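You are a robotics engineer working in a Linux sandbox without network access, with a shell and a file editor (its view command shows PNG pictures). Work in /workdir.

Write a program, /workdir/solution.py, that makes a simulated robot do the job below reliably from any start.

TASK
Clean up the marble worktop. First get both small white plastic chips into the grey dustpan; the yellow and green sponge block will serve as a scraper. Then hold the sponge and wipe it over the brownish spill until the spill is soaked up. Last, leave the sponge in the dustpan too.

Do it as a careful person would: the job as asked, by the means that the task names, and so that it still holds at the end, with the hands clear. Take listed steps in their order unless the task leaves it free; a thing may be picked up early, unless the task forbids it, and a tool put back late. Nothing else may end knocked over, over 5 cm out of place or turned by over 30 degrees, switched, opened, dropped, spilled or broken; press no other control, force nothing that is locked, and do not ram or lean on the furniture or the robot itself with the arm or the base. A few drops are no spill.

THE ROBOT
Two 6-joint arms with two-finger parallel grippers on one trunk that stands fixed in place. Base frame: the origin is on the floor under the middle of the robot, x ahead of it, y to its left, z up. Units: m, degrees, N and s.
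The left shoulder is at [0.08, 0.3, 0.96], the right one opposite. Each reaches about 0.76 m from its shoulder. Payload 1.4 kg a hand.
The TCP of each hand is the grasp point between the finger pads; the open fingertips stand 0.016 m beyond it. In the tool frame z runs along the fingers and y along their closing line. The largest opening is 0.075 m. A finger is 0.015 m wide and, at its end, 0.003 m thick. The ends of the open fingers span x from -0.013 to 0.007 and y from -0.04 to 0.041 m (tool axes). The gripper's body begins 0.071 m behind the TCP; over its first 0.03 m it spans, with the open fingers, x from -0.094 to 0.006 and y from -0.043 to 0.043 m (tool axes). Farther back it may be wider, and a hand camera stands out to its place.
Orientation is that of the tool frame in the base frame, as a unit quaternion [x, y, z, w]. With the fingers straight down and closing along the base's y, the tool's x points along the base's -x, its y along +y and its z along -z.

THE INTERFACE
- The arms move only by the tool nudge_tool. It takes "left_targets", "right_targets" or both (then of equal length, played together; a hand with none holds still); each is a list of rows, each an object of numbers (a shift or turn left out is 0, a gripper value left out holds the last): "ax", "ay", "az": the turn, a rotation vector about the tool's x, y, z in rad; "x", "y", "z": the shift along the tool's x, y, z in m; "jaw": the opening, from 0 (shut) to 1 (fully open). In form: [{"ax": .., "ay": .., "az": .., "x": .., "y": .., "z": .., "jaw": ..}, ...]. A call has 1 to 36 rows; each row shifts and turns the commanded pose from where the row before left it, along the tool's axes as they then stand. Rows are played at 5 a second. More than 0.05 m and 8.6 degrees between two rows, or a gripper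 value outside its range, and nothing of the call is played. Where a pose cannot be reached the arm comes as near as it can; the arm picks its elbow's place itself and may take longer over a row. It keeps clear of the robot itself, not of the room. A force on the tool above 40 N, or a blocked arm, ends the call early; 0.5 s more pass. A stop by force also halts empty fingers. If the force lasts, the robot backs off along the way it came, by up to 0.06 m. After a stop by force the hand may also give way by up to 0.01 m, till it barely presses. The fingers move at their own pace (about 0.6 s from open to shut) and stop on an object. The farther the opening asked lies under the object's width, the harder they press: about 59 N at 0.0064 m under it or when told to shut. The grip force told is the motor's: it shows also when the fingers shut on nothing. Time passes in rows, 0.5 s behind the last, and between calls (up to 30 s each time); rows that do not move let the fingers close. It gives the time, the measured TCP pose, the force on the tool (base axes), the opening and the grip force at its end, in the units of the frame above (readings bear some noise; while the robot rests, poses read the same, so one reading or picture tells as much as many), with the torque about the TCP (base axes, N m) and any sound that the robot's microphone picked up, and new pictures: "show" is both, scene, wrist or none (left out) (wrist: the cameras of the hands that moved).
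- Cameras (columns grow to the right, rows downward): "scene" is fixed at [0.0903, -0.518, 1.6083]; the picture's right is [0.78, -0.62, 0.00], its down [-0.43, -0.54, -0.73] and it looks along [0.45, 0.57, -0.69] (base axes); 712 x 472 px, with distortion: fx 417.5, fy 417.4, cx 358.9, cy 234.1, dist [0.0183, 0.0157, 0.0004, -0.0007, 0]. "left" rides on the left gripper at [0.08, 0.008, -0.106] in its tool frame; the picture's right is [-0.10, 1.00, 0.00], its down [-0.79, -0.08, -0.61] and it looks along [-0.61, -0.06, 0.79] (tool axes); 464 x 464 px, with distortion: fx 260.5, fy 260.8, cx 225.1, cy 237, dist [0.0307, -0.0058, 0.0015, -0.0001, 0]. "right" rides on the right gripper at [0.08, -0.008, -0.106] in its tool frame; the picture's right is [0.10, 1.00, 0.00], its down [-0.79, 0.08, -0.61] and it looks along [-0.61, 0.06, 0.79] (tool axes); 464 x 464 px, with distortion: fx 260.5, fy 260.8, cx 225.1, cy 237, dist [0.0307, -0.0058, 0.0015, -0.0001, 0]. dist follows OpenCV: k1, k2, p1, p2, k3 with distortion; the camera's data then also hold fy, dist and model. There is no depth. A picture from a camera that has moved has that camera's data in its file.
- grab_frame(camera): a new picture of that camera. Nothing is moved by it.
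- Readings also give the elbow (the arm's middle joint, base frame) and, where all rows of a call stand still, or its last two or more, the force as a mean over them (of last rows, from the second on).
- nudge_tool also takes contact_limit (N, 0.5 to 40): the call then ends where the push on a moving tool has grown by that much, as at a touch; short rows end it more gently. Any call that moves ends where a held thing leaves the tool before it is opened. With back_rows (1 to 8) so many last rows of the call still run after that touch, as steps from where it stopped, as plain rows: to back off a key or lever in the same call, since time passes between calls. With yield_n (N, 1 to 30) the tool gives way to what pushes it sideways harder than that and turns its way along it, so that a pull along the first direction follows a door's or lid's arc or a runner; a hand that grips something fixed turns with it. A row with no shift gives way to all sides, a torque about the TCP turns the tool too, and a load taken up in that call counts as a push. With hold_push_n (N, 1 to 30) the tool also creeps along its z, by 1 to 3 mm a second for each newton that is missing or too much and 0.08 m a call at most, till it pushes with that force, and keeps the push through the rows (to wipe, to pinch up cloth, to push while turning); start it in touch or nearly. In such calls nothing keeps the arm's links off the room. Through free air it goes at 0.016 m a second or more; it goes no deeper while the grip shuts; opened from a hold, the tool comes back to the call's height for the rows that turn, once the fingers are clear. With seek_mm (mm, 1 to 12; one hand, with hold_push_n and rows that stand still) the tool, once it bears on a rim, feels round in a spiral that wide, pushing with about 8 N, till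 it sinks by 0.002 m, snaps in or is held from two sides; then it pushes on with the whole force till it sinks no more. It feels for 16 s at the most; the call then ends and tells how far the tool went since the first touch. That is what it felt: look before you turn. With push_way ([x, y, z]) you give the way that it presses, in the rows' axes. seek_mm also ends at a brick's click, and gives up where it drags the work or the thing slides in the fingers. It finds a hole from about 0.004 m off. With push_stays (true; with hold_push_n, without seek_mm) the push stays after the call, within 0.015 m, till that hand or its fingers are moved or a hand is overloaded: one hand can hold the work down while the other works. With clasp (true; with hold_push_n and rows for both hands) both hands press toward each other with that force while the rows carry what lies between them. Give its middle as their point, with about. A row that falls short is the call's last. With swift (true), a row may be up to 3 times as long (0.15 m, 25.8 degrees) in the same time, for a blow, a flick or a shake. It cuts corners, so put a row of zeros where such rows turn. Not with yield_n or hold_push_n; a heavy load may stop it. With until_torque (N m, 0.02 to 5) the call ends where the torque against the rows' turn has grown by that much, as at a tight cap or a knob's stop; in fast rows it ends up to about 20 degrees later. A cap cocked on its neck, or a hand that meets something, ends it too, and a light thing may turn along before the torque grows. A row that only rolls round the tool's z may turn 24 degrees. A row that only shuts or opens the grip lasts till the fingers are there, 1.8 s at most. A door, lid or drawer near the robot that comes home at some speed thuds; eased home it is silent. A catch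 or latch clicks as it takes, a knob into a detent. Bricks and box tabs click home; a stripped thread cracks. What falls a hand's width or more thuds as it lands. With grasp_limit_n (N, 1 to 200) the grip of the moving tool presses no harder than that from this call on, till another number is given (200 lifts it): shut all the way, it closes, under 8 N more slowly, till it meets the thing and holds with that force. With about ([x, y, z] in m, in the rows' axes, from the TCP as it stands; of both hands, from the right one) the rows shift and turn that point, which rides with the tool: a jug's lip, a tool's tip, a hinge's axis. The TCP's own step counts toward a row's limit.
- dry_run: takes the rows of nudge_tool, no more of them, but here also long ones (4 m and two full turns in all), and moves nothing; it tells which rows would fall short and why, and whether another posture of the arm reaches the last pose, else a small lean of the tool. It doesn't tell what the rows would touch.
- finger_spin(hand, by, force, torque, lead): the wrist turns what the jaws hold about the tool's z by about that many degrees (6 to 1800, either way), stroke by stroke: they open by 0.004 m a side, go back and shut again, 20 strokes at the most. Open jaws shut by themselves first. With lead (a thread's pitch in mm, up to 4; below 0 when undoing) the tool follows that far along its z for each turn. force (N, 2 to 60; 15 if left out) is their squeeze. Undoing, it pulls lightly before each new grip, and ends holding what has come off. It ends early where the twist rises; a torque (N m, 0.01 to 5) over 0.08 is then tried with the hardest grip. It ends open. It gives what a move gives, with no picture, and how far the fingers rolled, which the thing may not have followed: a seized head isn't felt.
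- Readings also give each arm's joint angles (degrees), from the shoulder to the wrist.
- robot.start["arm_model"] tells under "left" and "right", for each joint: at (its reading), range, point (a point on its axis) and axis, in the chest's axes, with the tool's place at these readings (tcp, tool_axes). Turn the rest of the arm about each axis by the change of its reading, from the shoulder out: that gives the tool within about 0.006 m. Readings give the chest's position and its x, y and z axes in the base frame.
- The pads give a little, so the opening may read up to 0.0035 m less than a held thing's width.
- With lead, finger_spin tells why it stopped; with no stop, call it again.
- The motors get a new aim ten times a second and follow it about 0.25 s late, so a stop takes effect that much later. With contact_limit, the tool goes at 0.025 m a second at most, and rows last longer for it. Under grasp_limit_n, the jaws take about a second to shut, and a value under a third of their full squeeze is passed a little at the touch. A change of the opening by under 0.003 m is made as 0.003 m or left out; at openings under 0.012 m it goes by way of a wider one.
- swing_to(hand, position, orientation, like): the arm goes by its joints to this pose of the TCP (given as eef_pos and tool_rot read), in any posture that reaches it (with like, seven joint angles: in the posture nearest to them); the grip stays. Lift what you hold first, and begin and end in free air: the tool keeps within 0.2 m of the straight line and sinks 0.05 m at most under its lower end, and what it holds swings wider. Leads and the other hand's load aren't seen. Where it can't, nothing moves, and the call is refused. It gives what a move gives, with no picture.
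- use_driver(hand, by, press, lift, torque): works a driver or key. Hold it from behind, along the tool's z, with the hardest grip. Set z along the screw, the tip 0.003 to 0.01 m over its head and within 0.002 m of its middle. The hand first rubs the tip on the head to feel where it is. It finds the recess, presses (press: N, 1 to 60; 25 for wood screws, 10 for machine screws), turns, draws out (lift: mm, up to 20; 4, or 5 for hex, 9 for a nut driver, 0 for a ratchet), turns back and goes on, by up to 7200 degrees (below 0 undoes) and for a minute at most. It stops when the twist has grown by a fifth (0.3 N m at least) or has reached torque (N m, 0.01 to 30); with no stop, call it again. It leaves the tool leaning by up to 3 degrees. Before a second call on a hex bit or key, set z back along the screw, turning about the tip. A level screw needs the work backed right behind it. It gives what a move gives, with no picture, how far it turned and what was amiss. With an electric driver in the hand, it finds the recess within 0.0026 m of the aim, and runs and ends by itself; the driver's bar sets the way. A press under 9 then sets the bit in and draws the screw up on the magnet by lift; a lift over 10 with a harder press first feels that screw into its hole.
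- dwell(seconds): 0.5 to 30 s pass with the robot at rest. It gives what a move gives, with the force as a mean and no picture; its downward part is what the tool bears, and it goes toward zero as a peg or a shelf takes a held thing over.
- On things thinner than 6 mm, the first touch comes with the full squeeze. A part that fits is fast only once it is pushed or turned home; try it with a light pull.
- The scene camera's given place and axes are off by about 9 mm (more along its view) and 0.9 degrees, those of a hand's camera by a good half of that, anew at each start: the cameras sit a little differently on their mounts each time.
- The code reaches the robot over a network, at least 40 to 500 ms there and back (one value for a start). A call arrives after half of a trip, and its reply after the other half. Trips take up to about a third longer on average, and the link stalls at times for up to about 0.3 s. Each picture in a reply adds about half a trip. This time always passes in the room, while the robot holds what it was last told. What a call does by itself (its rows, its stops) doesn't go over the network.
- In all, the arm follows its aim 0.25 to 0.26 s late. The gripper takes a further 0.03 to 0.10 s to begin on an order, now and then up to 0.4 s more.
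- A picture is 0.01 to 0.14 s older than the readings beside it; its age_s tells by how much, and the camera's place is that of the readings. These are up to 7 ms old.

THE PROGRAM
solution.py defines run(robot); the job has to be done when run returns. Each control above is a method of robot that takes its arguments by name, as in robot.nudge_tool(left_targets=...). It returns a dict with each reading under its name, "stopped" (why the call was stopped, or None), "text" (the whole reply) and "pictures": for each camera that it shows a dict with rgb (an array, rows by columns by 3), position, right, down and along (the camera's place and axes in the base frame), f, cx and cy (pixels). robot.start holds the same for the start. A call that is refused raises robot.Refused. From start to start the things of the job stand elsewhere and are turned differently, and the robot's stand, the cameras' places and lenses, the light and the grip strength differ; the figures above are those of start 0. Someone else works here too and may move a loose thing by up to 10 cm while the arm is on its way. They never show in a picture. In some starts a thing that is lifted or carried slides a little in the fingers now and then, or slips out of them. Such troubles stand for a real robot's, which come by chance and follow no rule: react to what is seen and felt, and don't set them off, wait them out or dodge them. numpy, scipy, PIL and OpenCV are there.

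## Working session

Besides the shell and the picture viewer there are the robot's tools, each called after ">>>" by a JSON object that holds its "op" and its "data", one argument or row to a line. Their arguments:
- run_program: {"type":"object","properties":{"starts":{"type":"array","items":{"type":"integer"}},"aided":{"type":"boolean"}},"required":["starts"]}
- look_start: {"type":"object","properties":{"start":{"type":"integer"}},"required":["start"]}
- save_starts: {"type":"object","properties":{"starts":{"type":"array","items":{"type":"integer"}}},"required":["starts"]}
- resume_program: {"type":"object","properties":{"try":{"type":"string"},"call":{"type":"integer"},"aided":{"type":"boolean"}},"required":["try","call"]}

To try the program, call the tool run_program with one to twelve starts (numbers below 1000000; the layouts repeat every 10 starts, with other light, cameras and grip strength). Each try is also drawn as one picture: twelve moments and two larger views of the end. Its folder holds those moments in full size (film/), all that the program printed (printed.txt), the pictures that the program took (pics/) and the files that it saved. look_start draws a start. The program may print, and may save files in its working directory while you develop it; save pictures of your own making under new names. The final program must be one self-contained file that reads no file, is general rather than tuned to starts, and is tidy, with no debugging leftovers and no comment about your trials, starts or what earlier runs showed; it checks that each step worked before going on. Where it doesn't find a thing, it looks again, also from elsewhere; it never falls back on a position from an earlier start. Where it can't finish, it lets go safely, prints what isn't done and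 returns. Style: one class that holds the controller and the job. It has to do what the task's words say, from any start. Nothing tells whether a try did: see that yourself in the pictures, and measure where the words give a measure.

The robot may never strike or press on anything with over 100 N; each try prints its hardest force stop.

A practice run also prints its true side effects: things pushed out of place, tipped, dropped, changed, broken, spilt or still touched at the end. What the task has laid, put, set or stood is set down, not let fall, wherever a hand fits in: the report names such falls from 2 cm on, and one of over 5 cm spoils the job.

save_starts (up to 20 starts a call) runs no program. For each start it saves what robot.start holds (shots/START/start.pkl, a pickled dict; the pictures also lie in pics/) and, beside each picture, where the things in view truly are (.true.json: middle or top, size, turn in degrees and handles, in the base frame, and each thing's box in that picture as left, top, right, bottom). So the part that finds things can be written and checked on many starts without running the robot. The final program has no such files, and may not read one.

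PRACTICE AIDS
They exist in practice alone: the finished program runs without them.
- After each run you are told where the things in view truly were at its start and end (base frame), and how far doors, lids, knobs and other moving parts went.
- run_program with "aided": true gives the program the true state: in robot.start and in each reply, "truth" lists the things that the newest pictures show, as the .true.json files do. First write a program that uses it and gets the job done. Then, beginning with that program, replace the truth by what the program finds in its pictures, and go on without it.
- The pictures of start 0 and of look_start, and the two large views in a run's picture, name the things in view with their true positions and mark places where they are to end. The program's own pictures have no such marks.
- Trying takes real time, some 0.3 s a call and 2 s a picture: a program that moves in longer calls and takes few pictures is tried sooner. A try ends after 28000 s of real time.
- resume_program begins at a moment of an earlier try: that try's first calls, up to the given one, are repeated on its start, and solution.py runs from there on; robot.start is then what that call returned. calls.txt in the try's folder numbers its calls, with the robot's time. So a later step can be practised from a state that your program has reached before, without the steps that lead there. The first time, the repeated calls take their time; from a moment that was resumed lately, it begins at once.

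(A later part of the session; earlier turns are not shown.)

```bash
cd /workdir && sed -n 421,760p solution.py
```

```text
    @staticmethod
    def sponge_masks(cam):
        """For each patch that may be the sponge, the masks of its green layer and of all of it."""
        r, g, b = np.moveaxis(cv2.GaussianBlur(log_colours(cam), (0, 0), 0.7), -1, 0)
        tint = (r + g) / 2 - b
        deep = morph((g - r > 0.18) & (g - b > 0.08), cv2.MORPH_OPEN, 3)
        green = morph((g - r > 0.1) & (g - b > 0.0), cv2.MORPH_OPEN, 3)
        yellow = (tint > 0.3) & around((tint > 0.45) & (r - g < 0.2) & ~green, 2, 3)
        for pad in [pad for pad in blobs(morph(green, cv2.MORPH_CLOSE, 3), 20) if deep[pad].mean() > 0.2][:6]:
            yield pad, next(whole for whole in blobs(morph(pad | yellow, cv2.MORPH_CLOSE, 5), 20) if whole[pad].any())

    def find_sponge(self, cam, near, within, **hints):
        """The sponge's pose if it shows within a distance of a place, or None."""
        for masks in self.sponge_masks(cam):
            ray = cast(cam, np.argwhere(masks[1]).mean(0)[::-1], TOP + SPONGE[2] / 2)[0] - cam["position"]
            by_size = cam["f"] * SPONGE[0] / np.sqrt(masks[1].sum())
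            middle = cam["position"] + ray * min(1.0, by_size / norm(ray))
            if (np.abs(middle - near)[:2] < np.add(within, 0.03)).all() and abs(middle[2] - TOP) < 0.1:
                sponge = self.fit_sponge(cam, masks, middle, **hints)
                if sponge["misfit"] < 0.06 and (np.abs(sponge["at"] - near)[:2] < within).all():
                    return sponge
        return None

    @staticmethod
    def fit_sponge(cam, masks, middle, pivot=None, play=0.02, known_yaw=None):
        """The sponge's pose from its outlines.

        For a hand camera, pivot is the TCP: its true height is then fitted too, and its lean
        within about the play (rad).
        "standing" tells that it is on a long side, with its green face to the left of its yaw.
        """
        ways = heading(np.arange(0, 360, 15))[:, :2].T
        reach, clipped = [], []
        for mask in masks:
            pixels = np.argwhere(mask)[:, ::-1]
            outermost = pixels[np.argmax(pixels @ ways, 0)]
            reach.append((pixels @ ways).max(0))
            clipped.append(((outermost < 2) | (outermost > np.array(mask.shape[::-1]) - 3)).any(1))
        flat = [rounded_box(*SPONGE[:2], low, SPONGE[2]) for low in (SPONGE[2] - PAD, 0.001)]
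        standing = [box[:, [0, 2, 1]] + [0, -SPONGE[2] / 2, SPONGE[1] / 2] for box in flat]

        def misses(v, boxes):
            view = cam if pivot is None else moved_camera(cam, -v[3] * UP, [v[4], v[5], 0], pivot)
            # The green layer of a standing sponge may be mostly hidden behind the yellow one.
            cuts, weights = (clipped, (1.0, 0.4)) if boxes is flat else ((True, clipped[1]), (1.0, 1.0))
            out = []
            for box, seen, cut, weight in zip(boxes, reach, cuts, weights):
                miss = (project(view, placed(box, v[0], v[1], v[2] * 100)) @ ways).max(0) - seen
                out.append(weight * np.where(cut, np.minimum(miss, 0), miss))
            return np.concatenate(out + [v[3:] / [0.004, play, play]])

        span, away = np.sqrt(masks[1].sum()) + 30, heading(bearing(middle - cam["position"]))
        guesses = [(flat, [known_yaw], 0.02)] if known_yaw is not None else []
        fits = []
        for boxes, yaws, enough in (*guesses, (flat, range(0, 180, 30), 0.008), (standing, range(0, 360, 60), 0)):
            for yaw in yaws:
                start = min(([*(middle + beyond * away)[:2], yaw / 100, 0, 0, 0] for beyond in (0, 0.015, 0.03, 0.045)),
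                            key=lambda v: np.abs(misses(np.array(v), boxes)).sum())
                fit = least_squares(misses, start, args=(boxes,), loss="soft_l1",
                                    x_scale=[0.01, 0.01, 0.1, 0.01, 0.05, 0.05], max_nfev=30)
                errors = np.abs(fit.fun) / span * (1.0 if boxes is flat else 2.5)
                fits.append({"at": np.array([*fit.x[:2], TOP + fit.x[3]]), "yaw": fit.x[2] * 100, "lean": fit.x[4:],
                             "standing": boxes is standing, "whole": not np.any(clipped[0]),
                             "misfit": errors[:-3].mean(), "doubt": errors.mean()})
            best = min(fits, key=lambda each: each["doubt"])
            if best["doubt"] < enough:
                break
        return best

    @staticmethod
    def pan_edges():
        """Points along the dustpan's edges, the way across each, and which side is the brighter."""
        d, w = PAN_HALF_DEPTH, PAN_HALF_WIDTH
        lines = [((-d, 0.002 - w, 0), (-d, w - 0.002, 0), (-1, 0, 0), 1),
                 ((PAN_LIP - d, 0.01 - w, 0.002), (PAN_LIP - d, w - 0.01, 0.002), (1, 0, 0), 1),
                 ((d, -w, PAN_WALL), (d, w, PAN_WALL), (1, 0, 0), 0)]
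        for side in (-1, 1):
            lines += [((-d, side * (w - 0.002), 0), (PAN_LIP - d, side * w, 0.01), (0, side, 0), 1),
                      ((PAN_LIP - d, side * w, 0.01), (0.05, side * w, PAN_WALL), (0, side, 0), 0),
                      ((0.05, side * w, PAN_WALL), (d, side * w, PAN_WALL), (0, side, 0), 0)]
        return (np.vstack([np.linspace(a, b, 16) for a, b, _, _ in lines]),
                np.repeat([line[2] for line in lines], 16, 0), np.repeat([line[3] for line in lines], 16))

    def find_pan(self, cam, near, within):
        """The dustpan's middle and the way from its lip to its handle as (x, y, yaw), or None."""
        grey = log_colours(cam).mean(2)
        view, grid = self.top_view(cam)
        plain = np.where(view[..., 2] - view[..., 0] > 0.3, np.nan, view.mean(2))[::2, ::2].astype(np.float32)
        across = np.linspace(-0.09, 0.09, 7)
        strips = np.array([(g - PAN_HALF_DEPTH, s, 0) for g in (-0.008, 0.02, 0.055) for s in across])
        spots = grid[::3, ::3].reshape(-1, 3)
        spots = spots[(np.abs(spots[:, :2] - near[:2]) < within).all(1)]
        guesses = []
        for yaw in near[2] + np.arange(-45, 46, 5):
            cells = (placed(strips, spots[:, 0], spots[:, 1], yaw)[..., 1::-1] - [MAP_Y[0], MAP_X[0]]) / (2 * CELL)
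            before, lip, floor = np.moveaxis(sample(plain, cells).reshape(-1, 3, len(across)), 1, 0)
            scores = np.nan_to_num(np.clip(before - lip, -0.3, 0.4) + np.clip(floor - lip, -0.3, 0.4)
                                   - np.abs(lip - np.sort(lip, 1)[:, 2:3]).clip(0, 0.4)).mean(1)
            guesses += [(scores[i], *spots[i, :2], yaw) for i in np.argsort(-scores)[:3]]
        points, ways, signed = self.pan_edges()

        def match(poses):
            inner, outer = (sample(grey, project(cam, placed(points + k * ways, *poses.T))) for k in (-0.002, 0.002))
            step = np.nan_to_num(outer - inner)
            return np.tanh(np.where(signed, step, np.abs(step)) / 0.25).mean(1)

        def climb(pose):
            nearby = np.stack(np.meshgrid(*[np.arange(-2, 3)] * 3), -1).reshape(-1, 3)
            slides = pose + np.outer(np.arange(-0.04, 0.041, 0.002), heading(pose[2] + 90))
            pose = slides[np.argmax(match(slides))]
            for size in (0.002, 0.002, 0.001, 0.0005):
                poses = pose + nearby * [size, size, size * 500]
                pose = poses[np.argmax(match(poses))]
            return pose

        poses = np.array([climb(near)] + [climb(np.array(guess[1:])) for guess in sorted(guesses, reverse=True)[:10]])
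        scores = match(poses)
        return poses[np.argmax(scores)] if scores.max() > 0.35 else None

    def chip_spots(self, cam, low, high):
        """Places between two corners that look like a chip, as (score, place), the best first."""
        grey = log_colours(cam).min(2)
        axes = [np.arange(a - 0.025, b + 0.025, 0.001) for a, b in zip(low, high)]
        grid = np.stack(np.meshgrid(*axes, [TOP], indexing="ij"), -1)[:, :, 0]
        tops, feet = (sample(grey, project(cam, grid + h * UP)) for h in (CHIP[2], 0))
        if not np.isfinite(feet).any():
            return []
        grid, level = grid[25:-25, 25:-25], np.nanmedian(feet)
        to_camera, off_pan = cam["position"] - grid, ~self.in_pan(grid, 0.012)

        def at(view, offset):
            i, j = np.rint(offset[:2] * 1000).astype(int) + 25
            return view[i:i + grid.shape[0], j:j + grid.shape[1]]

        face = [(0, 0), (0, 4), (0, -4)] + [(a, b) for a in (-13.5, 13.5) for b in (-4, 4)]
        rim = [(a, b) for a in (-12, 0, 12) for b in (-12.5, 12.5)] + [(a, b) for a in (-22, 22) for b in (-5, 5)]
        model = np.pad(face + [(-8, 0), (8, 0)] + rim, ((0, 0), (0, 1))) / 1000
        yaws, scores = range(0, 180, 15), []
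        for yaw in yaws:
            offsets = placed(model, 0, 0, yaw) * [1, 1, 0]
            values = np.array([at(tops, offset) for offset in offsets[:9]])
            # A side that faces the camera hides the worktop next to it: look beside its foot.
            ring = np.sort([np.where(to_camera @ offset > 0, at(feet, offset), at(tops, offset))
                            for offset in offsets[9:]], 0)
            bright = values[:7].mean(0)
            outline, holes = np.minimum(bright - ring[-4:].mean(0), 0.3), np.clip(bright - values[7:].max(0), 0, 0.35)
            dark_ground = np.maximum(level - 0.35 - ring[6], 0) * off_pan
            dimness = np.clip(level + 0.25 - bright, 0, 0.15)
            scores.append(np.nan_to_num(outline + 0.6 * holes - values[:7].std(0) - dark_ground - dimness))
        best, turns = np.max(scores, 0), np.take(yaws, np.argmax(scores, 0))
        peaks = (best > 0.05) & (best == cv2.dilate(best, np.ones((11, 11))))
        spots = []
        for score, place, yaw in sorted(zip(best[peaks], grid[peaks], turns[peaks]), key=lambda spot: -spot[0]):
            if all(gaps(place, *other[:2], turn, CHIP) > 0.005 for _, other, turn in spots):
                spots.append((score, place, yaw))
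        return [spot[:2] for spot in spots]

    @staticmethod
    def new_marks(cam, earlier):
        """The places of small bright or dark things that an earlier picture doesn't show."""
        now, then = fine_detail(cam["rgb"]), fine_detail(earlier)
        new = np.maximum(np.minimum(now, now - then), np.minimum(-now, then - now)) > 0.13
        return [cast(cam, np.argwhere(mark).mean(0)[::-1], TOP + CHIP[2])[0] - CHIP[2] * UP
                for mark in blobs(morph(morph(new, cv2.MORPH_CLOSE, 5), cv2.MORPH_OPEN, 3), 25) if mark.sum() < 1000]

    def brownness(self, cam):
        """How much browner than the marble each cell of the top view is."""
        view, grid = self.top_view(cam)
        r, g, b = np.moveaxis(cv2.GaussianBlur(view, (0, 0), 0.8), -1, 0)
        tint = (r + g) / 2 - b
        strip = (np.abs(grid[..., 0] - 0.6) < 0.07) & np.isfinite(tint)
        tint = np.nan_to_num(tint - np.median(tint[strip]))
        return np.where((r - g > -0.04) & (r - g < 0.3), tint, 0), grid

    # ------------------------------------------------------------------ looking for things

    def picture(self, name):
        """A new picture, with the camera's place put right as far as that is known."""
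        cam = self.robot.grab_frame(camera=name)["pictures"][name]
        if name == "scene":
            return moved_camera(cam, self.scene_error[:3], self.scene_error[3:], cam["position"])
        position, rotation = self.pose(name)
        sunk = self.sinks[name] * UP
        return moved_camera(cam, rotation @ self.mounts[name] - sunk, rotation @ self.leans[name], position + sunk)

    def views(self, hand, ys):
        """The scene camera's view and then, as long as more are asked for, a hand's from above these y."""
        yield self.picture("scene")
        for y in ys:
            spot = np.array([(self.edge or MAP_X[0] + 0.1) - 0.01, y, CLEAR + 0.06])
            azimuth = bearing(spot - SHOULDERS[hand]) / 2
            pose = self.first_in_reach(hand, [(spot, attitude(azimuth, tilt)) for tilt in (25, 35, 45)])
            if self.go(hand, pose, spot[2]):
                self.leans[hand] = np.zeros(3)      # a lean holds only for the posture that it was measured in
                yield self.picture(hand)

    def lookout(self, hand, places):
        """Take the held sponge to where the arm hides the least of these places."""
        cam, side = self.robot.start["pictures"]["scene"], HANDS[hand]
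        options = []
        for i, y in enumerate((0.45, 0.53, 0.61, 0.05)):
            pose = self.held(self.edge + 0.07, side * y, side * (y - 0.3) * 100, OVER_CHIPS if y > 0.3 else OVER_PAN)
            joints = self.solve(hand, pose)
            if joints is not None:
                options.append((self.hidden(cam, places, {hand: joints}).mean() + 0.01 * i, pose))
        return self.carry(hand, min(options, key=lambda option: option[0])[1])

    def locate_edge(self):
        for cam in self.views("left", (0.3, 0.1)):
            line = self.find_edge(cam)
            if line is not None:
                self.edge = float(np.polyval(line, 0.05))
                return
        raise RuntimeError("the worktop's edge can't be found")

    def locate_pan(self):
        for hand in HANDS:
            self.rest(hand)
        searches = [(np.array([self.edge + 0.13, 0, yaw]), (0.12, 0.3)) for yaw in (0, 70)]
        searches = searches if self.pan is None else [(self.pan, 0.13), *searches]
        for cam in self.views("left", (0.2, 0.05)):
            for search in searches:
                pan = self.find_pan(cam, *search)
                if pan is not None:
                    self.pan = pan
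                    return
        raise RuntimeError("the dustpan can't be found")

    def sponge_in(self, cam):
        return self.find_sponge(cam, np.array([self.edge + 0.12, 0.0, TOP]), (0.16, 0.7))

    def locate_sponge(self, hand):
        self.rest(hand)
        for cam in self.views(hand, HANDS[hand] * np.array([0.4, 0.2, 0.0, 0.55])):
            self.sponge = self.sponge_in(cam)
            if self.sponge:
                return
        raise RuntimeError("the sponge can't be found")

    def sight_sponge(self, hand, known_yaw=None):
        """Measure the sponge with a hand's camera. From high enough, that also tells how the hand sinks and leans."""
        position, rotation = self.pose(hand)
        high = position[2] > TOP + 0.058
        self.sponge = self.find_sponge(self.picture(hand), position, 0.2, pivot=position,
                                       play=0.02 if high else 0.003, known_yaw=known_yaw)
        if high and self.sponge and self.sponge["whole"] and self.sponge["misfit"] < 0.005:
            self.align_hand(hand, self.sponge)
        return self.sponge

    def in_pan(self, places, depth=0.0):
        """Whether places lie in the dustpan, by at least this depth from its lip."""
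        ahead, left = relative(places, *self.pan)
        return (depth - PAN_HALF_DEPTH < ahead) & (ahead < PAN_HALF_DEPTH) & (np.abs(left) < PAN_HALF_WIDTH)

    def pan_walls(self, pan=None):
        """Points along the top of the dustpan's walls and handle, where it is or at another pose."""
        points = self.pan_edges()[0]
        handle = np.linspace((PAN_HALF_DEPTH, 0, PAN_WALL), (PAN_HANDLE, 0, PAN_WALL + 0.015), 16)
        return placed(np.vstack([points[32:], handle]), *(self.pan if pan is None else pan))

    def chips_in(self, cam, known=(), before=None, least_score=0.13):
        """The two likeliest chips in a picture. Known ones are kept if they are hidden or no others show.

        With an earlier picture and the chips that it showed, marks in the marble are ruled out,
        and whatever else is new on the worktop counts too: a chip may have been set on its end.
        """
        rims = project(cam, self.pan_walls())
        spots = self.chip_spots(cam, (self.edge - 0.04, -0.55), (self.edge + 0.27, self.pan[1] + 0.09))
        if before:
            marks = self.new_marks(cam, before["rgb"])
            likely = np.reshape([*marks, *(cast(cam, pixel, TOP)[0] for pixel in before["chips"])], (-1, 3))
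            spots = [(score, spot) for score, spot in spots if score > 0.25
                     or gaps(spot, *self.pan, PAN) < 0.02 or norm(likely - spot, axis=1).min(initial=1) < 0.025]
            spots += [(0.23, mark) for mark in marks if 0.02 < mark[0] - self.edge < 0.25 and mark[1] > -0.45
                      and (np.ravel(relative(mark, *self.pan)) < -PAN / 2 - [0.012, 0.04]).any()
                      and not self.hidden(cam, mark, radius=1.6 * ARM_RADIUS)]

        def plausible(score, spot):
            gap, ahead = gaps(spot, *self.pan, PAN), relative(spot, *self.pan)[0]
            near_pan, comb = gap < 0.02, gap < 0.035 and ahead > 0.09
            possible = self.in_pan(spot) or (spot[0] > self.edge + 0.008 and spot[1] < self.pan[1])
            pixel, width = project(cam, spot + CHIP[2] * UP), cam["f"] * CHIP[1] / norm(spot - cam["position"])
            crowded = norm(rims - pixel, axis=1).min() < 0.6 * width or (near_pan and ahead > 0.065)
            # The strip of marble between the dark lip and the worktop's edge looks much like a chip.
            strip = near_pan and spot[0] < self.edge + 0.03 and not self.in_pan(spot, 0.014)
            crowded = crowded or (strip and abs(self.pan[2]) < 30)
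            needed = max(least_score, 0.32 if crowded else 0.27 if strip else 0.18 if near_pan else 0)
            return score > needed and possible and not comb and not self.hidden(cam, spot)

        chips = [chip for chip in known if self.hidden(cam, chip)]
        for score, spot in [spot for spot in spots if plausible(*spot)] + [(0.1, chip) for chip in known]:
            if all(norm(spot - chip) > (0.013 if score > 0.2 else 0.035) for chip in chips):
                chips.append(spot)
        return chips[:2]

    def locate_chips(self):
        """Look until two chips are seen, if need be with the right hand's camera too."""
        self.locate_pan()
        views = self.views("right", (-0.05, -0.22, -0.38, -0.5))
        self.chips = self.chips_in(next(views), before=self.before.get("turned"))
        for cam in views if len(self.chips) < 2 else ():
            seen = self.chips_in(cam, least_score=0.3)
            apart = [min((norm(new - chip) for chip in self.chips), default=1) for new in seen]
            if len(seen) == 2 or min(apart, default=0) > 0.08:
                self.chips = (self.chips + [seen[i] for i in np.argsort(apart)[::-1]])[:2]
            if len(self.chips) == 2:
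                break
        self.rest("right")

    def spill_in(self, cam, before=None):
        """The places on the open worktop that are stained brown; an earlier picture lets pale ones show too."""
        tint, grid = self.brownness(cam)
        stain = morph((tint > 0.15) & (tint < 0.45), cv2.MORPH_OPEN, 3)
        if before is not None:
            marble = self.brownness({**cam, "rgb": before["rgb"]})[0]
            marble[around((marble > 0.12) & (marble < 0.45), 5, 7)] = 0
            stain = (cv2.medianBlur((tint - marble).astype(np.float32), 5) > 0.06) & (tint < 0.45)
            stain &= norm(grid - self.spill.mean(0), axis=2) < 0.13
        stain &= (np.abs(grid[..., 0] - self.edge - 0.12) < 0.11) & ~self.in_pan(grid, -0.005)
        stain[stain] = ~self.hidden(cam, grid[stain])
        patches = blobs(stain, 20)
        return grid[np.any(patches[:1] if before is None else patches, 0)] if patches else np.empty((0, 3))

    def remember(self, name):
        """Keep the scene's picture, and the pixels of the chips in it, for telling later what has changed."""
        cam = self.picture("scene")
        self.before[name] = {"rgb": cam["rgb"], "chips": [project(cam, chip) for chip in self.chips]}

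    def locate_spill(self):
        for cam in self.views("left", (0.25, 0.1)):
            self.spill = self.spill_in(cam)
            if len(self.spill) > 100:
                return
        raise RuntimeError("the spill can't be found")

    # ------------------------------------------------------------------ camera corrections

    def align_hand_camera(self, hand):
        """Correct a hand camera's place by where it shows the fingertips."""
```

```bash
cd /workdir && sed -n 761,1090p solution.py
```

```text
        for y in (0.3, 0.2, 0.4):
            if not self.go(hand, (np.array([self.edge - 0.02, y * HANDS[hand], CLEAR]), attitude(0, 16))):
                continue
            self.jaws(hand, 0.2)
            narrow = self.picture(hand)
            self.jaws(hand, 1.0)
            shift = self.fingertip_shift(self.picture(hand), narrow, self.pose(hand))
            if shift is not None:
                self.mounts[hand] += shift
                return

    def align_hand(self, hand, sponge):
        """Correct how a hand sinks and leans by its view of the sponge, unless that lies aslant or hangs."""
        lean = self.leans[hand] + self.pose(hand)[1].T @ [*sponge["lean"], 0]
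        if norm(lean) < 0.17 and sponge["at"][2] < ALOFT:
            on_pan = self.pan is not None and gaps(sponge["at"], *self.pan, PAN)[0] < 0.02
            sink = np.clip(self.sinks[hand] + sponge["at"][2] - TOP - on_pan * PAN_FLOOR, -0.008, 0.02)
            sponge.update(at=sponge["at"] - (sink - self.sinks[hand]) * UP, lean=np.zeros(2))
            self.leans[hand], self.sinks[hand] = lean, sink

    def align_scene_camera(self, hand):
        """Correct the scene camera by where a hand measures the sponge, if it lies still meanwhile."""
        for _ in range(3):
            before = self.sponge_in(self.picture("scene"))
            self.sponge = before or self.sponge
            measured = self.hover(hand, HOLDS)
            self.rest(hand)
            cam = self.picture("scene")
            after = self.sponge_in(cam)
            if not (measured and after):
                return
            if before and norm(before["at"] - after["at"]) < 0.005:
                break
        places = [np.r_[sponge["at"][:2], TOP + SPONGE[2]] for sponge in (after, self.sponge)]
        self.sightings.append((project(cam, places[0]), places[1]))
        pixels, places = map(np.array, zip(*self.sightings))
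        given = self.robot.start["pictures"]["scene"]

        def misses(error):
            view = moved_camera(given, error[:3], error[3:], given["position"])
            return np.r_[(project(view, places) - pixels).ravel() / 1.5, error / np.repeat([0.012, 0.016], 3)]

        self.scene_error = least_squares(misses, np.zeros(6), x_scale=0.01).x
        self.locate_edge()

    # ------------------------------------------------------------------ the sponge

    def choose_hold(self, hand, holds):
        """The azimuth and the hold with which a hand reaches the sponge, and its pose above; or None."""
        x, y, _ = self.sponge["at"]
        if self.sponge["standing"]:
            return None
        height = 0.052 + self.in_reach_of_pan(x, y) * 0.02
        nearer = nearest_turn(self.sponge["yaw"], bearing(self.sponge["at"] - SHOULDERS[hand]))
        for hold, azimuth in product(holds + FAR_HOLDS, (nearer, nearer - np.copysign(180, nearer))):
            low, high = (holding(x, y, azimuth, hold, h) for h in (GRIP_HEIGHT, height))
            if self.reaches(hand, [low, high]):
                return azimuth, hold, self.above(hand, high, TOP + height + 0.023)
        return None

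    def hover(self, hand, holds):
        """Bring the open hand over the sponge, wherever that has got to; gives the azimuth and the hold.

        Gives None if this hand has no hold on it and it lies on the other hand's side.
        """
        for _ in range(8):
            if not self.sponge:
                self.locate_sponge(hand)
            aim, planned = self.sponge["at"], self.choose_hold(hand, holds)
            if not planned and aim[1] * HANDS[hand] < 0:
                return None
            if not planned:
                self.nudge_sponge(hand)
                continue
            over = planned[2]
            if self.go(hand, (over[0] + 0.005 * UP, over[1])):
                self.settle(hand, over, 0.006, tries=1)
            if self.sight_sponge(hand) and norm((self.sponge["at"] - aim)[:2]) < 0.02:
                choice = self.choose_hold(hand, holds)
                if choice and abs(choice[0] - planned[0]) < 15:
                    return choice[:2]
        raise RuntimeError("the hand can't get over the sponge")

    def nudge_sponge(self, hand):
        """Look closely at a sponge that offers no hold; if that is so, topple it or turn it with the fingertips."""
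        way = bearing(self.sponge["at"] - SHOULDERS[hand])
        back, height = (0.05, 0.115) if self.sponge["standing"] else (0.025, 0.08)
        views = [holding(*self.sponge["at"][:2], way, (tilt, back), height) for tilt in (30, 38, 45)]
        self.go(hand, self.first_in_reach(hand, views))
        if not self.sight_sponge(hand) or self.choose_hold(hand, FAR_HOLDS):
            return
        track = self.toppling_track() if self.sponge["standing"] else self.turning_track(way)
        choices = [[(place, attitude(way, tilt)) for place in track] for tilt in (30, 38, 45)]
        poses = next((poses for poses in choices if self.reaches(hand, poses)), None)
        if poses is None:
            raise RuntimeError("the sponge is out of reach")
        self.jaws(hand, 0.1)
        if self.go(hand, (track[0] + 0.03 * UP, poses[0][1])) and self.settle(hand, poses[0], 0.004):
            self.follow(hand, poses[1:], 0.008)
        self.rise(hand, CLEAR)
        self.jaws(hand, 1.0)
        self.sponge = None

    def turning_track(self, way):
        """A push that swings the sponge toward a direction: at its near end, or close to the edge at its far end."""
        middle, yaw = self.sponge["at"], nearest_turn(self.sponge["yaw"], way)
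        sense, end = np.sign(yaw - way), 1 if middle[0] < self.edge + 0.1 else -1
        pivot = middle - 0.04 * end * heading(yaw)
        return placed([(0.062 * end, 0.056 * end * sense, 0.027)], *pivot[:2], yaw - sense * np.arange(0, 56, 11))[:, 0]

    def toppling_track(self):
        """A push at the top of a standing sponge that lays it green face up."""
        track = placed([(0, 0.04, 0.06), (0, -0.025, 0.06), (0, -0.05, 0)], *self.sponge["at"][:2], self.sponge["yaw"])
        if track[-1, 0] < self.edge + 0.015:
            raise RuntimeError("the sponge stands on its side, too near the edge to be toppled")
        return track[:2]

    def in_reach_of_pan(self, x, y):
        return self.pan is not None and bool(norm(self.pan_walls()[:, :2] - [x, y], axis=1).min() < 0.06)

    def take_sponge(self, hand, holds):
        """Pick the sponge up. If it lies too far on the other side, the other hand brings it nearer."""
        for _ in range(6):
            choice = self.hover(hand, holds)
            if not choice:
                self.leeway[hand] += 0.012 * heading(bearing(self.sponge["at"] - SHOULDERS[hand]))
                self.rest(hand)
                self.pass_sponge("left" if hand == "right" else "right")
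            elif self.grip_sponge(hand, *choice):
                return
            else:
                self.put_down(hand)
        raise RuntimeError("the sponge can't be gripped")

    def squared(self, hand, x, y, azimuth, hold, height):
        """A pose for gripping the sponge, rolled square to it as far as the reach allows."""
        position, rotation = holding(x, y, azimuth, hold, height)
        lean = rotation @ self.leans[hand] + [*self.sponge["lean"], 0]
        roll = np.clip(lean @ heading(azimuth), -0.25, 0.25) * heading(azimuth)
        poses = [(position, cv2.Rodrigues(-share * roll)[0] @ rotation) for share in (1, 0.5, 0)]
        return self.first_in_reach(hand, poses)

    def grip_sponge(self, hand, azimuth, hold):
        """Grip the sponge across its width and lift it. The fingers clear it by little, so the camera guides them."""
        for _ in range(4):
            (x, y, foot), azimuth = self.sponge["at"], nearest_turn(self.sponge["yaw"], azimuth)
            foot = np.clip(foot - TOP, -0.003, 0.008)
            over = self.squared(hand, x, y, azimuth, hold, foot + SPONGE[2] + 0.02)
            self.settle(hand, over, 0.003)
            if not self.sight_sponge(hand, azimuth) or self.sponge["standing"]:
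                return False
            (x, y, _), (position, rotation) = self.sponge["at"], self.pose(hand)
            ahead, left = relative(position, x, y, azimuth)
            skew = nearest_turn(self.sponge["yaw"] - bearing(rotation[:, 1]) - 90, 0)
            if abs(skew) > 20 or abs(left) > 0.025:
                return False
            if abs(left) < 0.002 and abs(ahead + hold[1]) < 0.008 and abs(skew) < 4:
                self.settle(hand, (holding(x, y, azimuth, hold, foot + GRIP_HEIGHT)[0], over[1]), 0.003, 0.008, 5)
                self.jaws(hand, SPONGE_OPENING, SPONGE_SQUEEZE)
                position, rotation = self.pose(hand)
                self.grip = {"hand": hand, "hold": hold, "height": position[2] - TOP - foot + DROOP}
                self.follow(hand, [(position + 0.035 * UP, rotation)], 0.012)
                return self.holds_sponge(hand)
        return False

    def holds_sponge(self, hand):
        """Whether the sponge sits between the fingers as it was gripped, with its green face up."""
        if self.grip is None or not self.squeezes_sponge(hand):
            return False
        for pad, outline in self.sponge_masks(self.picture(hand)):
            first = self.grip.setdefault("outline", outline)
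            lower, aside = np.argwhere(pad).mean(0) - np.argwhere(outline).mean(0)
            return (outline.sum() > 4000 and abs(aside) < 0.7 * lower
                    and (outline & first).sum() > 0.7 * (outline | first).sum())
        return False

    def let_go(self, hand):
        """Open the hand, lift it off and look at the sponge. If that clings to a finger, it is set down anew."""
        self.grip = None
        for last in (False, False, True):
            self.jaws(hand, 1.0)
            self.rise(hand, TOP + 0.075)
            if not self.sight_sponge(hand) or self.sponge["at"][2] < ALOFT or last:
                return
            position, rotation = self.pose(hand)
            self.settle(hand, (position - (self.sponge["at"][2] - TOP + 0.008) * UP, rotation), 0.006, 0.01, 2)
            self.jaws(hand, SPONGE_OPENING, SPONGE_SQUEEZE)

    def put_down(self, hand):
        """Set the sponge down right under the hand, if it is still in it, and let go."""
        position, rotation = self.pose(hand)
        if self.grip and self.grip["hand"] == hand and self.squeezes_sponge(hand):
            low = np.r_[position[:2], TOP + self.grip["height"] - 0.003]
            self.follow(hand, [(low, rotation)], 0.01)
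        self.let_go(hand)

    def held(self, x, y, azimuth, lift):
        """The tool pose that has the held sponge at x, y with its foot this far over the worktop."""
        return holding(x, y, azimuth, self.grip["hold"], self.grip["height"] + lift)

    def carry(self, hand, pose):
        """Carry the sponge to a pose, low unless the dustpan is in the way. False if it slipped."""
        way = np.linspace(self.pose(hand)[0], pose[0], 12)
        passes_pan = self.pan is not None and any(self.in_reach_of_pan(x, y) for x, y, _ in way)
        self.go(hand, pose, TOP + self.grip["height"] + (OVER_PAN if passes_pan else OVER_CHIPS))
        return self.still_holds(hand)

    def still_holds(self, hand):
        """Check the grip. A sponge that has slid is set down for a new grip, a lost one is looked for."""
        if self.holds_sponge(hand):
            return True
        self.put_down(hand)
        return False

    def holds_for(self, hand, x, y, azimuth):
        """The holds with which a hand can bring the sponge to a spot, or else the one that reaches the farthest."""
        return [hold for hold in HOLDS if self.reaches(
            hand, [holding(x, y, azimuth, hold, height) for height in (GRIP_HEIGHT, 0.06)])] or FAR_HOLDS[-1:]

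    def lay_sponge(self, hand, x, y, azimuth, floor=0.0):
        """Make one attempt at bringing the sponge to a spot; True if it then lies there."""
        if not self.grip:
            self.take_sponge(hand, self.holds_for(hand, x, y, azimuth))
        if not self.carry(hand, self.held(x, y, azimuth, 0.025)):
            return False
        self.settle(hand, self.held(x, y, azimuth, floor + 0.008), 0.004)
        self.follow(hand, [self.held(x, y, azimuth, floor - 0.005)], 0.006)
        self.let_go(hand)
        return bool(self.sponge) and not self.sponge["standing"] and norm(self.sponge["at"][:2] - [x, y]) < 0.025

    def place_sponge(self, hand, x, y, azimuth):
        if not any(self.lay_sponge(hand, x, y, azimuth) for _ in range(5)):
            raise RuntimeError("the sponge can't be set down where it belongs")

    def park_sponge(self):
        """Lay the sponge on the left, clear of the turning dustpan."""
        self.place_sponge("left", self.edge + 0.07, 0.45, 10)

    def pass_sponge(self, hand):
        """Lay the sponge down for the other hand."""
        self.place_sponge(hand, *self.handover_spot(self.pan))
        self.rest(hand)

    def handover_spot(self, pan):
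        """A free spot before the dustpan's mouth that both hands reach. It may overlap the lip if it has to."""
        xs, ys = self.edge + np.arange(0.03, 0.14, 0.01), np.arange(-0.17, 0.05, 0.005)
        spots = np.array(list(product(xs, ys, (-30, -15, 0))))
        inside = relative(spots, *pan)[0] + PAN_HALF_DEPTH
        room = gaps(self.chips, *spots.T).min(1, initial=1) - CHIP[0] / 2
        costs = 30 * np.maximum(0.02 - room, 0) + 3 * np.maximum(inside + 0.05, 0) + 20 * np.maximum(inside + 0.01, 0)
        costs += 15 * np.maximum(0.012 - gaps(self.pan_walls(pan), *spots.T).min(1), 0)
        costs += 2 * np.abs(spots[:, 0] - self.edge - 0.05) - spots[:, 1] + 0.001 * np.abs(spots[:, 2] + 15)
        costs += 10 * np.maximum(norm(spots[:, :2] - SHOULDERS["left"][:2], axis=1) - 0.595, 0)
        for spot in spots[np.argsort(costs)]:
            if all(self.reaches(hand, [holding(*place, hold, height) for height in (0.06, GRIP_HEIGHT)])
                   for hand, hold in (("left", HOLDS[-1]), ("right", FAR_HOLDS[0]))
                   for place in (spot + self.leeway[hand], spot)):
                return spot
        raise RuntimeError("there is no room to pass the sponge from hand to hand")

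    # ------------------------------------------------------------------ the dustpan

    def station(self, yaw):
        """The dustpan's place at a yaw: off the chips and off the spill, which it would smear, and else far left."""
        x = self.edge + PAN_ROOM - np.abs(heading(yaw)[:2]) @ PAN / 2
        ys = self.pan_home[1] + np.arange(-0.02, 0.12, 0.002)
        costs = (gaps(self.spill, x, ys, yaw, PAN) < 0.012).mean(1) - 0.1 * ys
        costs += 20 * np.maximum(0.035 - gaps(self.loose_chips(), x, ys, yaw, PAN).min(1, initial=1), 0)
        return np.array([x, ys[np.argmin(costs)], yaw])

    def scraping_station(self):
        """The dustpan's pose that faces the chips; it turns less if the sponge needs the room before its mouth."""
        for yaw in (88, 82, 76):
            pan = self.station(yaw)
            if gaps(self.handover_spot(pan), *pan, PAN) > 0.012:
                break
        return pan

    @staticmethod
    def pan_grip(pan, depth, tilt, lift=0.0):
        """The tool pose that pinches the dustpan's left wall, which rises with the depth from the lip."""
        on_wall = depth - PAN_HALF_DEPTH, PAN_HALF_WIDTH, 0.01 + 0.12 * depth + lift
        return placed([on_wall], *pan)[0], attitude(pan[2], tilt)

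    def over_pan(self, hand, pan, grip):
        """A pose from which the open hand comes down over the wall, or None if there is none in reach."""
        for back, lift in ((0.045, 0.055), (0.02, 0.055), (0, 0.05), (0.045, 0.042)):
            position, rotation = self.pan_grip(pan, *grip, lift)
            pose = position - back * heading(pan[2]), rotation
            if self.reaches(hand, [pose]):
                return pose
        return None

    def plan_pan_leg(self, way, grips, blocked):
        """A hand and its grip for the dustpan's way, or for a first part of it, and that part; or None.

        The grip keeps away from the blocked depths, where a chip lies by the wall.
        """
        choices = [(hand, grip) for grip in grips for hand in HANDS
                   if all(abs(grip[0] + 0.008 - depth) > 0.03 for depth in blocked)]
        if not choices:
            return None
        reached = np.array([[self.reaches(hand, [self.pan_grip(pan, *grip, lift) for lift in (PAN_LIFT, 0.0)])
                             and self.over_pan(hand, pan, grip) is not None for pan in way] for hand, grip in choices])
        from_start, to_end = reached.cumprod(1).sum(1), reached[:, ::-1].cumprod(1).sum(1)
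        count = from_start.max()
        if count < 2:
            return None
        if count < len(way) or abs(way[-1][2] - way[0][2]) > 65:
            count = np.clip(len(way) // 2 + 1, min(len(way) - to_end.max() + 2, count), count)
        return *choices[np.argmax(from_start >= count)], way[:count]

    def move_pan(self, goal):
        """Lift the dustpan to a goal. A long turn takes more than one grip."""
        doubted = False
        ahead, left = relative(np.reshape(self.chips, (-1, 3)), *self.pan)
        blocked = list(ahead[np.abs(left - PAN_HALF_WIDTH) < 0.058] + PAN_HALF_DEPTH)
        for slack in [1] * 5 + [2] * 5:
            self.locate_pan()
            if self.pan_untouched:
                self.pan_home = self.pan
            end = goal()
            if norm((self.pan - end)[:2]) < 0.02 * slack and abs((self.pan - end)[2]) < 8 * slack:
                return
            yaws = np.linspace(self.pan[2], end[2], int(abs(end[2] - self.pan[2]) / 10) + 2)[1:-1]
            way = [self.pan, *map(self.station, yaws), end]
            short_way, all_grips = np.linspace(*way[:2], 5), PAN_GRIPS + SPARE_PAN_GRIPS
            plans = (self.plan_pan_leg(*choice) for choice in (
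                (way, PAN_GRIPS, blocked), (way, all_grips, blocked), (short_way, all_grips, blocked),
                (way, all_grips, blocked[-1:]), (short_way, all_grips, [])))
```

```bash
cd /workdir && sed -n 1091,1416p solution.py
```

```text
            leg = next(filter(None, plans), None)
            if not leg and norm((self.pan - end)[:2]) < 0.045 and abs((self.pan - end)[2]) < 20:
                return
            if not leg:
                raise RuntimeError("the dustpan is out of reach")
            hand, grip, way = leg
            if not self.go(hand, self.over_pan(hand, self.pan, grip), TOP + 0.09):
                continue
            seen = self.find_pan(self.picture("scene"), self.pan, 0.13)
            doubted = not doubted and seen is not None and norm((seen - self.pan)[:2]) > 0.015
            if not doubted and self.lift_pan_along(hand, grip, way) > 0.01:
                blocked.append(grip[0] + 0.008)
        raise RuntimeError("the dustpan can't be brought to its place")

    def lift_pan_along(self, hand, grip, way):
        """Pinch the wall and, if it alone is between the fingers, carry the dustpan. Gives the pinch's width."""
        self.settle(hand, self.pan_grip(way[0], *grip, 0.008), 0.005, 0.015, 2)
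        self.follow(hand, [self.pan_grip(way[0], *grip)], 0.008)
        width = self.jaws(hand, 0.0)
        if 0.001 < width < 0.01:
            self.pan_untouched = False
            self.settle(hand, self.pan_grip(way[0], *grip, PAN_LIFT), 0.006, 0.008, 2)
            for leg in np.array_split(way[1:], (len(way) + 1) // 3):
                if self.state[f"{hand}_width"] < 0.001:
                    break
                self.pan = leg[-1]
                if not self.follow(hand, [self.pan_grip(pan, *grip, PAN_LIFT) for pan in leg], 0.016):
                    break
            else:
                self.follow(hand, [self.pan_grip(way[-1], *grip, PAN_LIFT / 2)], 0.008)
            position, rotation = self.pose(hand)
            if self.state[f"{hand}_width"] > 0.001:
                self.follow(hand, [(np.r_[position[:2], self.pan_grip(self.pan, *grip)[0][2]], rotation)], 0.008)
        self.jaws(hand, 1.0)
        position, rotation = self.pose(hand)
        self.settle(hand, (np.r_[position[:2] - 0.03 * rotation[:2, 2], TOP + 0.075], rotation), 0.012, tries=2)
        return width

    # ------------------------------------------------------------------ scraping

    def loose_chips(self, depth=0.05):
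        return [chip for chip in self.chips if not self.in_pan(chip, depth)]

    def stroke(self, chip, way_out, way_in, slant, side, offset, depth):
        """A chip's track into the pan, and the x, y and azimuth of the sponge that pushes it.

        The track leaves in one direction and curves into another, at a distance to the left of the
        lip's middle. It then crosses the lip at a slant to the sponge's face: that turns a chip
        broadside, where it would jam end-on. A chip that lies at the lip already has no room to
        turn, and is pushed across obliquely. The chip rides offset from the middle of the face.
        """
        def inside(place):
            return relative(place, *self.pan)[0][0] + PAN_HALF_DEPTH

        def onward(start, way, goal):
            length = max(goal - inside(start), 0.01) / np.cos(np.radians(way))
            return np.linspace(start, start + length * heading(self.pan[2] + way), LAST_STEPS + 1)[1:]

        if inside(chip) < -0.055:
            entry = placed([(-0.04 - PAN_HALF_DEPTH, side, 0)], *self.pan)[0]
            first, last, span = heading(way_out), heading(self.pan[2] + way_in), norm(entry - chip) / 3
            t = np.linspace(0, 1, 16)[:, None]
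            track = np.vstack([chip - 0.028 * first, (1 - t) ** 3 * chip + 3 * t * (1 - t) ** 2 * (chip + span * first)
                               + 3 * t ** 2 * (1 - t) * (entry - span * last) + t ** 3 * entry])
            ways, across = bearing(np.gradient(track, axis=0)), way_in + slant
        else:
            across = np.clip(way_out - self.pan[2], *OBLIQUE)
            track = np.array([chip - 0.028 * heading(self.pan[2] + across), chip])
            ways = self.pan[2] + np.r_[np.full(2 + LAST_STEPS, across), (across + way_in) / 2]
        track = np.vstack([track, onward(track[-1], across, 0.02)])
        track = np.vstack([track, onward(track[-1], way_in, depth)])
        ways = np.r_[ways, np.full(len(track) - len(ways), self.pan[2] + way_in)]
        middles = track - (SPONGE[1] / 2 + 0.011) * heading(ways) - offset * heading(ways - 90)
        return track, np.c_[middles[:, :2], ways - 90]

    def stroke_cost(self, track, poses, other, walls):
        """How much a stroke bends, and what it risks with the edge, lip, walls, clutter and the other chip."""
        inland = track[1:, 0] - self.edge
        cost = 0.012 * np.abs(np.diff(poses[:, 2])).sum() + 100 * max(0, min(inland[0], 0.07) - inland.min())
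        cost += 150 * max(0, 0.06 - inland[0]) * max(0, 0.5 + np.sin(np.radians(poses[0, 2])))
        cost += 40 * max(0, self.edge - poses[0, 0])
        if len(poses) == 2 + 2 * LAST_STEPS and not self.in_pan(track[1], 0.004):
            cost += 0.08 * max(0, 40 - abs(poses[0, 2] + 90 - self.pan[2]))
        cost += 400 * max(0, 0.012 - gaps(walls, *poses.T).min())
        cost += 200 * max(0, np.abs(relative(track[-2 * LAST_STEPS:], *self.pan)[1]).max() + 0.04 - PAN_HALF_WIDTH)
        clutter = gaps(self.clutter, *poses.T).min(0, initial=1)
        cost += 100 * max(0, 0.015 - clutter.min(initial=1)) + 0.1 * (clutter == 0).sum()
        if other is not None and self.in_pan(other, 0.04):
            cost += 15 * max(0, 0.045 - norm(track[-1] - other))
        elif other is not None:
            room = gaps(other, *poses.T)[:, 0] - CHIP[0] / 2
            ahead, left = relative(other, *poses[np.argmax(room < 0.004)])
            cost += 600 * max(0, 0.012 - room[0])
            if room.min() < 0.004 and abs(ahead) < 0.03 and left > 0:
                cost += 1.5
            else:
                cost += 250 * max(0, 0.012 - room.min()) * (2 if other[0] - self.edge < 0.07 else 1)
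        return cost

    def plan_stroke(self, hold):
        """A chip and the sponge's poses for the safest stroke within the right arm's reach, or None."""
        walls, options, reached = self.pan_walls()[::2], [], {}
        for chip in self.loose_chips():
            other = next((each for each in self.chips if each is not chip), None)
            failed = [azimuth for place, azimuth in self.tried if norm(chip - place) < 0.015]
            for shape in STROKE_SHAPES if len(failed) < 4 else ():
                track, poses = self.stroke(chip, *shape, STROKE_DEPTHS[0])
                cost = self.stroke_cost(track, poses, other, walls) + 2 * abs(chip[1] - self.pan[1])
                cost += sum(3 + (abs(poses[0, 2] - azimuth) < 8) for azimuth in failed)
                cost += 12 * abs(relative(track[-1], *self.pan)[1][0] + 0.04)
                cost += 0.5 * (shape[2] > 0) + 40 * abs(shape[4] - 0.006)
                options += [(cost - 25 * depth, chip, (*shape, depth)) for depth in STROKE_DEPTHS]
        for _, chip, shape in sorted(options, key=lambda option: option[0])[:2500]:
            poses = self.stroke(chip, *shape)[1]
            for pose, height in [(poses[-1], 0.05), (poses[0], 0.055), *product(poses[::5], [GRIP_HEIGHT + DROOP])]:
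                key = (*np.round(pose, 3), height)
                if key not in reached:
                    reached[key] = self.reaches("right", [holding(*pose, hold, height)])
                if not reached[key]:
                    break
            else:
                return chip, poses
        return None

    def update_chips(self, known, before):
        """See where the dustpan and the chips are now."""
        cam = self.picture("scene")
        if self.hidden(cam, self.pan_walls()).mean() < 0.2:
            pan = self.find_pan(cam, self.pan, 0.13)
            self.pan = self.pan if pan is None else pan
        self.chips = self.chips_in(cam, known, before)

    def survey(self, known):
        """Clear the scene camera's view of the chips and their way to the dustpan, and look."""
        if self.grip:
            self.lookout("right", np.vstack([np.linspace(chip, np.r_[self.pan[:2], TOP], 6) for chip in self.chips]))
        if not self.grip:
            self.rest("right")
        self.update_chips(known, self.before["turned"])

    def hold_pan(self):
        """Press on the back of the dustpan's floor with the left fingertips, or the chips would shove it."""
        poses = [(spot, attitude(-20, 32)) for spot in
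                 placed([(0.07, left, PAN_FLOOR + 0.024) for left in (0.01, 0.025, 0.04, 0.055)], *self.pan)]
        self.jaws("left", 0.1)
        if self.go("left", self.first_in_reach("left", poses)):
            self.press("left", HOLD_FORCE)

    def push_along(self, poses):
        """Push a chip along a stroke, in short legs. The sponge is pressed down, or it would roll over the chip."""
        self.settle("right", self.held(*poses[0], 0.005), 0.004, 0.01, 3)
        # Pressed down beyond the worktop's edge, the sponge would sink and catch on it.
        while len(poses) > LAST_STEPS + 2 and self.pose("right")[0][0] < self.edge - 0.006:
            poses = poses[1:]
            self.follow("right", [self.held(*poses[0], 0.001)], 0.01)
        self.press("right", SCRAPE_FORCE)
        curve, crossing, run_in = np.split(poses[2:], [-2 * LAST_STEPS, -LAST_STEPS])
        count = int(norm(np.diff(curve[:, :2], axis=0), axis=1).sum() / 0.06) + 1
        for leg in filter(len, [*np.array_split(curve, count), crossing, run_in]):
            self.slide("right", [self.held(*pose, 0) for pose in leg[::-2][::-1]], SCRAPE_FORCE, 0.012)
            if self.state["stopped"] or norm(self.pose("right")[0][:2] - self.held(*leg[-1], 0)[0][:2]) > 0.035:
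                break
        position, rotation = self.pose("right")
        self.follow("right", [(position - 0.02 * rotation[:, 1] + 0.035 * UP, rotation)], 0.015)
        self.rise("right", TOP + self.grip["height"] + 0.04)

    def scrape_once(self, chip, poses):
        self.hold_pan()
        if self.carry("right", self.held(*poses[0], 0.03)):
            self.tried.append((chip, poses[0, 2]))
            self.push_along(poses)
            self.still_holds("right")
        self.rest("left")
        self.jaws("left", 1.0)
        self.survey([each for each in self.chips if gaps(each, *poses.T).min() > CHIP[0]])

    def scrape_chips(self):
        """Scrape until no chip shows outside or no stroke is left, and lay the sponge down for the left hand."""
        self.tried = []
        for _ in range(14):
            if not self.loose_chips():
                break
            if not self.grip:
                self.take_sponge("right", FAR_HOLDS)
                self.survey(self.chips)
                continue
            stroke = self.plan_stroke(self.grip["hold"])
            if not stroke:
                break
            self.scrape_once(*stroke)
        if self.grip:
            self.pass_sponge("right")
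        self.rest("right")

    # ------------------------------------------------------------------ wiping

    def wipe_spill(self):
        """Wipe at least twice, and until no stain shows; True if it is gone."""
        stain = left_over = np.vstack([self.spill, self.spill_in(self.picture("scene"), self.before["home"])])
        wipes = 0
        for _ in range(8):
            if not self.grip:
                self.take_sponge("left", self.holds_for("left", *self.spot_in_pan()))
            if self.wipe(stain) and self.lookout("left", self.spill):
                wipes += 1
                left_over = self.spill_in(self.picture("scene"), self.before["home"])
                if wipes > 1 and not len(left_over):
                    break
                stain = left_over if len(left_over) else self.spill
        return len(left_over) < len(self.spill) / 10

    def wipe(self, stain):
        """Rub the sponge to and fro over a stain, in lanes side by side."""
        low, high = stain.min(0), stain.max(0)
        ys = np.linspace(low[1] + 0.008, high[1] - 0.008, int((high[1] - low[1]) / 0.03) + 2)
        ys = np.maximum(ys, self.pan_walls()[:, 1].max() + SPONGE[1] / 2 + 0.014)
        xs = np.clip(np.linspace(low[0] - 0.005, high[0] + 0.005, 12), self.edge + 0.03, self.edge + 0.17)
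        xs = [xs[0]] + [x for x in xs if self.reaches("left", [self.held(x, ys[0], 0, 0)])]
        if not self.carry("left", self.held(xs[0], ys[0], 0, 0.025)):
            return False
        self.settle("left", self.held(xs[0], ys[0], 0, 0.008), 0.004, 0.01, 3)
        self.press("left", WIPE_FORCE)
        for y in ys:
            self.slide("left", [self.held(x, y, 0, 0) for x in (xs[0], xs[-1], xs[0])], WIPE_FORCE, 0.012)
        self.rise("left", TOP + self.grip["height"] + 0.035)
        return self.still_holds("left")

    # ------------------------------------------------------------------ the job

    def spot_in_pan(self):
        """The place on the dustpan's floor that has the most room for the sponge."""
        offsets = np.array(list(product(np.arange(-0.03, 0.041, 0.01), np.arange(-0.06, 0.061, 0.01), (0, -15, -30))))
        spots = np.c_[placed(offsets * [1, 1, 0], *self.pan)[:, :2], offsets[:, 2] + self.pan[2]]
        room = np.minimum(gaps(self.chips, *spots.T).min(1, initial=1) - CHIP[0] / 2,
                          gaps(self.pan_walls(), *spots.T).min(1) - 0.012)
        costs = -np.minimum(room, 0.012) * 10 + norm(offsets[:, :2], axis=1) - 0.0003 * offsets[:, 2]
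        costs += 2 * np.maximum(norm(spots[:, :2] - SHOULDERS["left"][:2], axis=1) - 0.585, 0)
        hold = self.grip["hold"] if self.grip else HOLDS[-1]
        for spot in spots[np.argsort(costs)]:
            if self.reaches("left", [holding(*spot, hold, height) for height in (0.06, GRIP_HEIGHT)]):
                return spot
        raise RuntimeError("the dustpan is out of reach")

    def get_ready(self):
        """Clear the view, put the cameras right and find the things."""
        for hand in HANDS:
            self.follow(hand, [(np.r_[self.pose(hand)[0][:2], TOP + 0.08], attitude(0, 16))], 0.045)
            self.rest(hand)
        self.locate_edge()
        for hand in HANDS:
            self.align_hand_camera(hand)
            self.rest(hand)
        self.align_scene_camera("left")
        self.locate_pan()
        self.chips = self.chips_in(self.picture("scene"))
        self.remember("home")
        self.locate_spill()
        self.park_sponge()

    def turn_pan(self):
        """Turn the dustpan to face the chips, and lay the sponge before it for the right hand."""
        self.move_pan(self.scraping_station)
        self.locate_chips()
        if "turned" not in self.before:
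            self.remember("turned")
        self.pass_sponge("left")
        laid = self.sponge["at"]
        self.align_scene_camera("right")
        if norm((self.sponge["at"] - laid)[:2]) < 0.035:
            self.leeway["left"] = (laid - self.sponge["at"]) * [1, 1, 0]     # the two hands' measures differ
        self.locate_pan()
        self.clutter = self.find_clutter(self.picture("scene"), self.edge)

    def gather_chips(self):
        """Scrape the chips into the dustpan and put it back; True if both are seen in it."""
        for last in (False, False, True):
            self.turn_pan()
            self.scrape_chips()
            self.park_sponge()
            self.locate_chips()
            gathered = len(self.chips) - len(self.loose_chips(0.03))
            if last or not self.loose_chips(0.03):
                self.move_pan(lambda: self.pan_home - [0.008, 0.005, 0])
                self.chips = self.chips_in(self.picture("scene"), before=self.before["home"])
                if not self.loose_chips(0.025):
                    return 2 in (gathered, len(self.chips))
        return False

    def stow_sponge(self):
        """Lay the sponge in the dustpan; True if it shows there once the hand is away."""
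        for _ in range(5):
            self.update_chips(self.chips, self.before["home"])
            self.lay_sponge("left", *self.spot_in_pan(), floor=0.003)
            self.locate_sponge("left")
            self.locate_pan()
            if self.in_pan(self.sponge["at"], 0.05):
                return True
        return False

    def work(self):
        self.get_ready()
        if self.gather_chips():
            del self.undone["chips"]
        if self.wipe_spill():
            del self.undone["spill"]
        if self.stow_sponge():
            del self.undone["sponge"]

    def clear_hand(self, hand):
        """Set down what a hand still holds, and take it aside."""
        if self.state[f"{hand}_width"] < 0.07:
            self.put_down(hand)
        self.rest(hand)

    def run(self):
        for step, *arguments in [(self.work,), (self.clear_hand, "left"), (self.clear_hand, "right")]:
            try:
                step(*arguments)
            except (RuntimeError, ValueError, self.robot.Refused) as trouble:
                print(f"Stopped: {trouble}.")
        if self.undone:
            print(f"Not done: {'; '.join(self.undone.values())}.")


def run(robot):
    WorktopCleaner(robot).run()
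```

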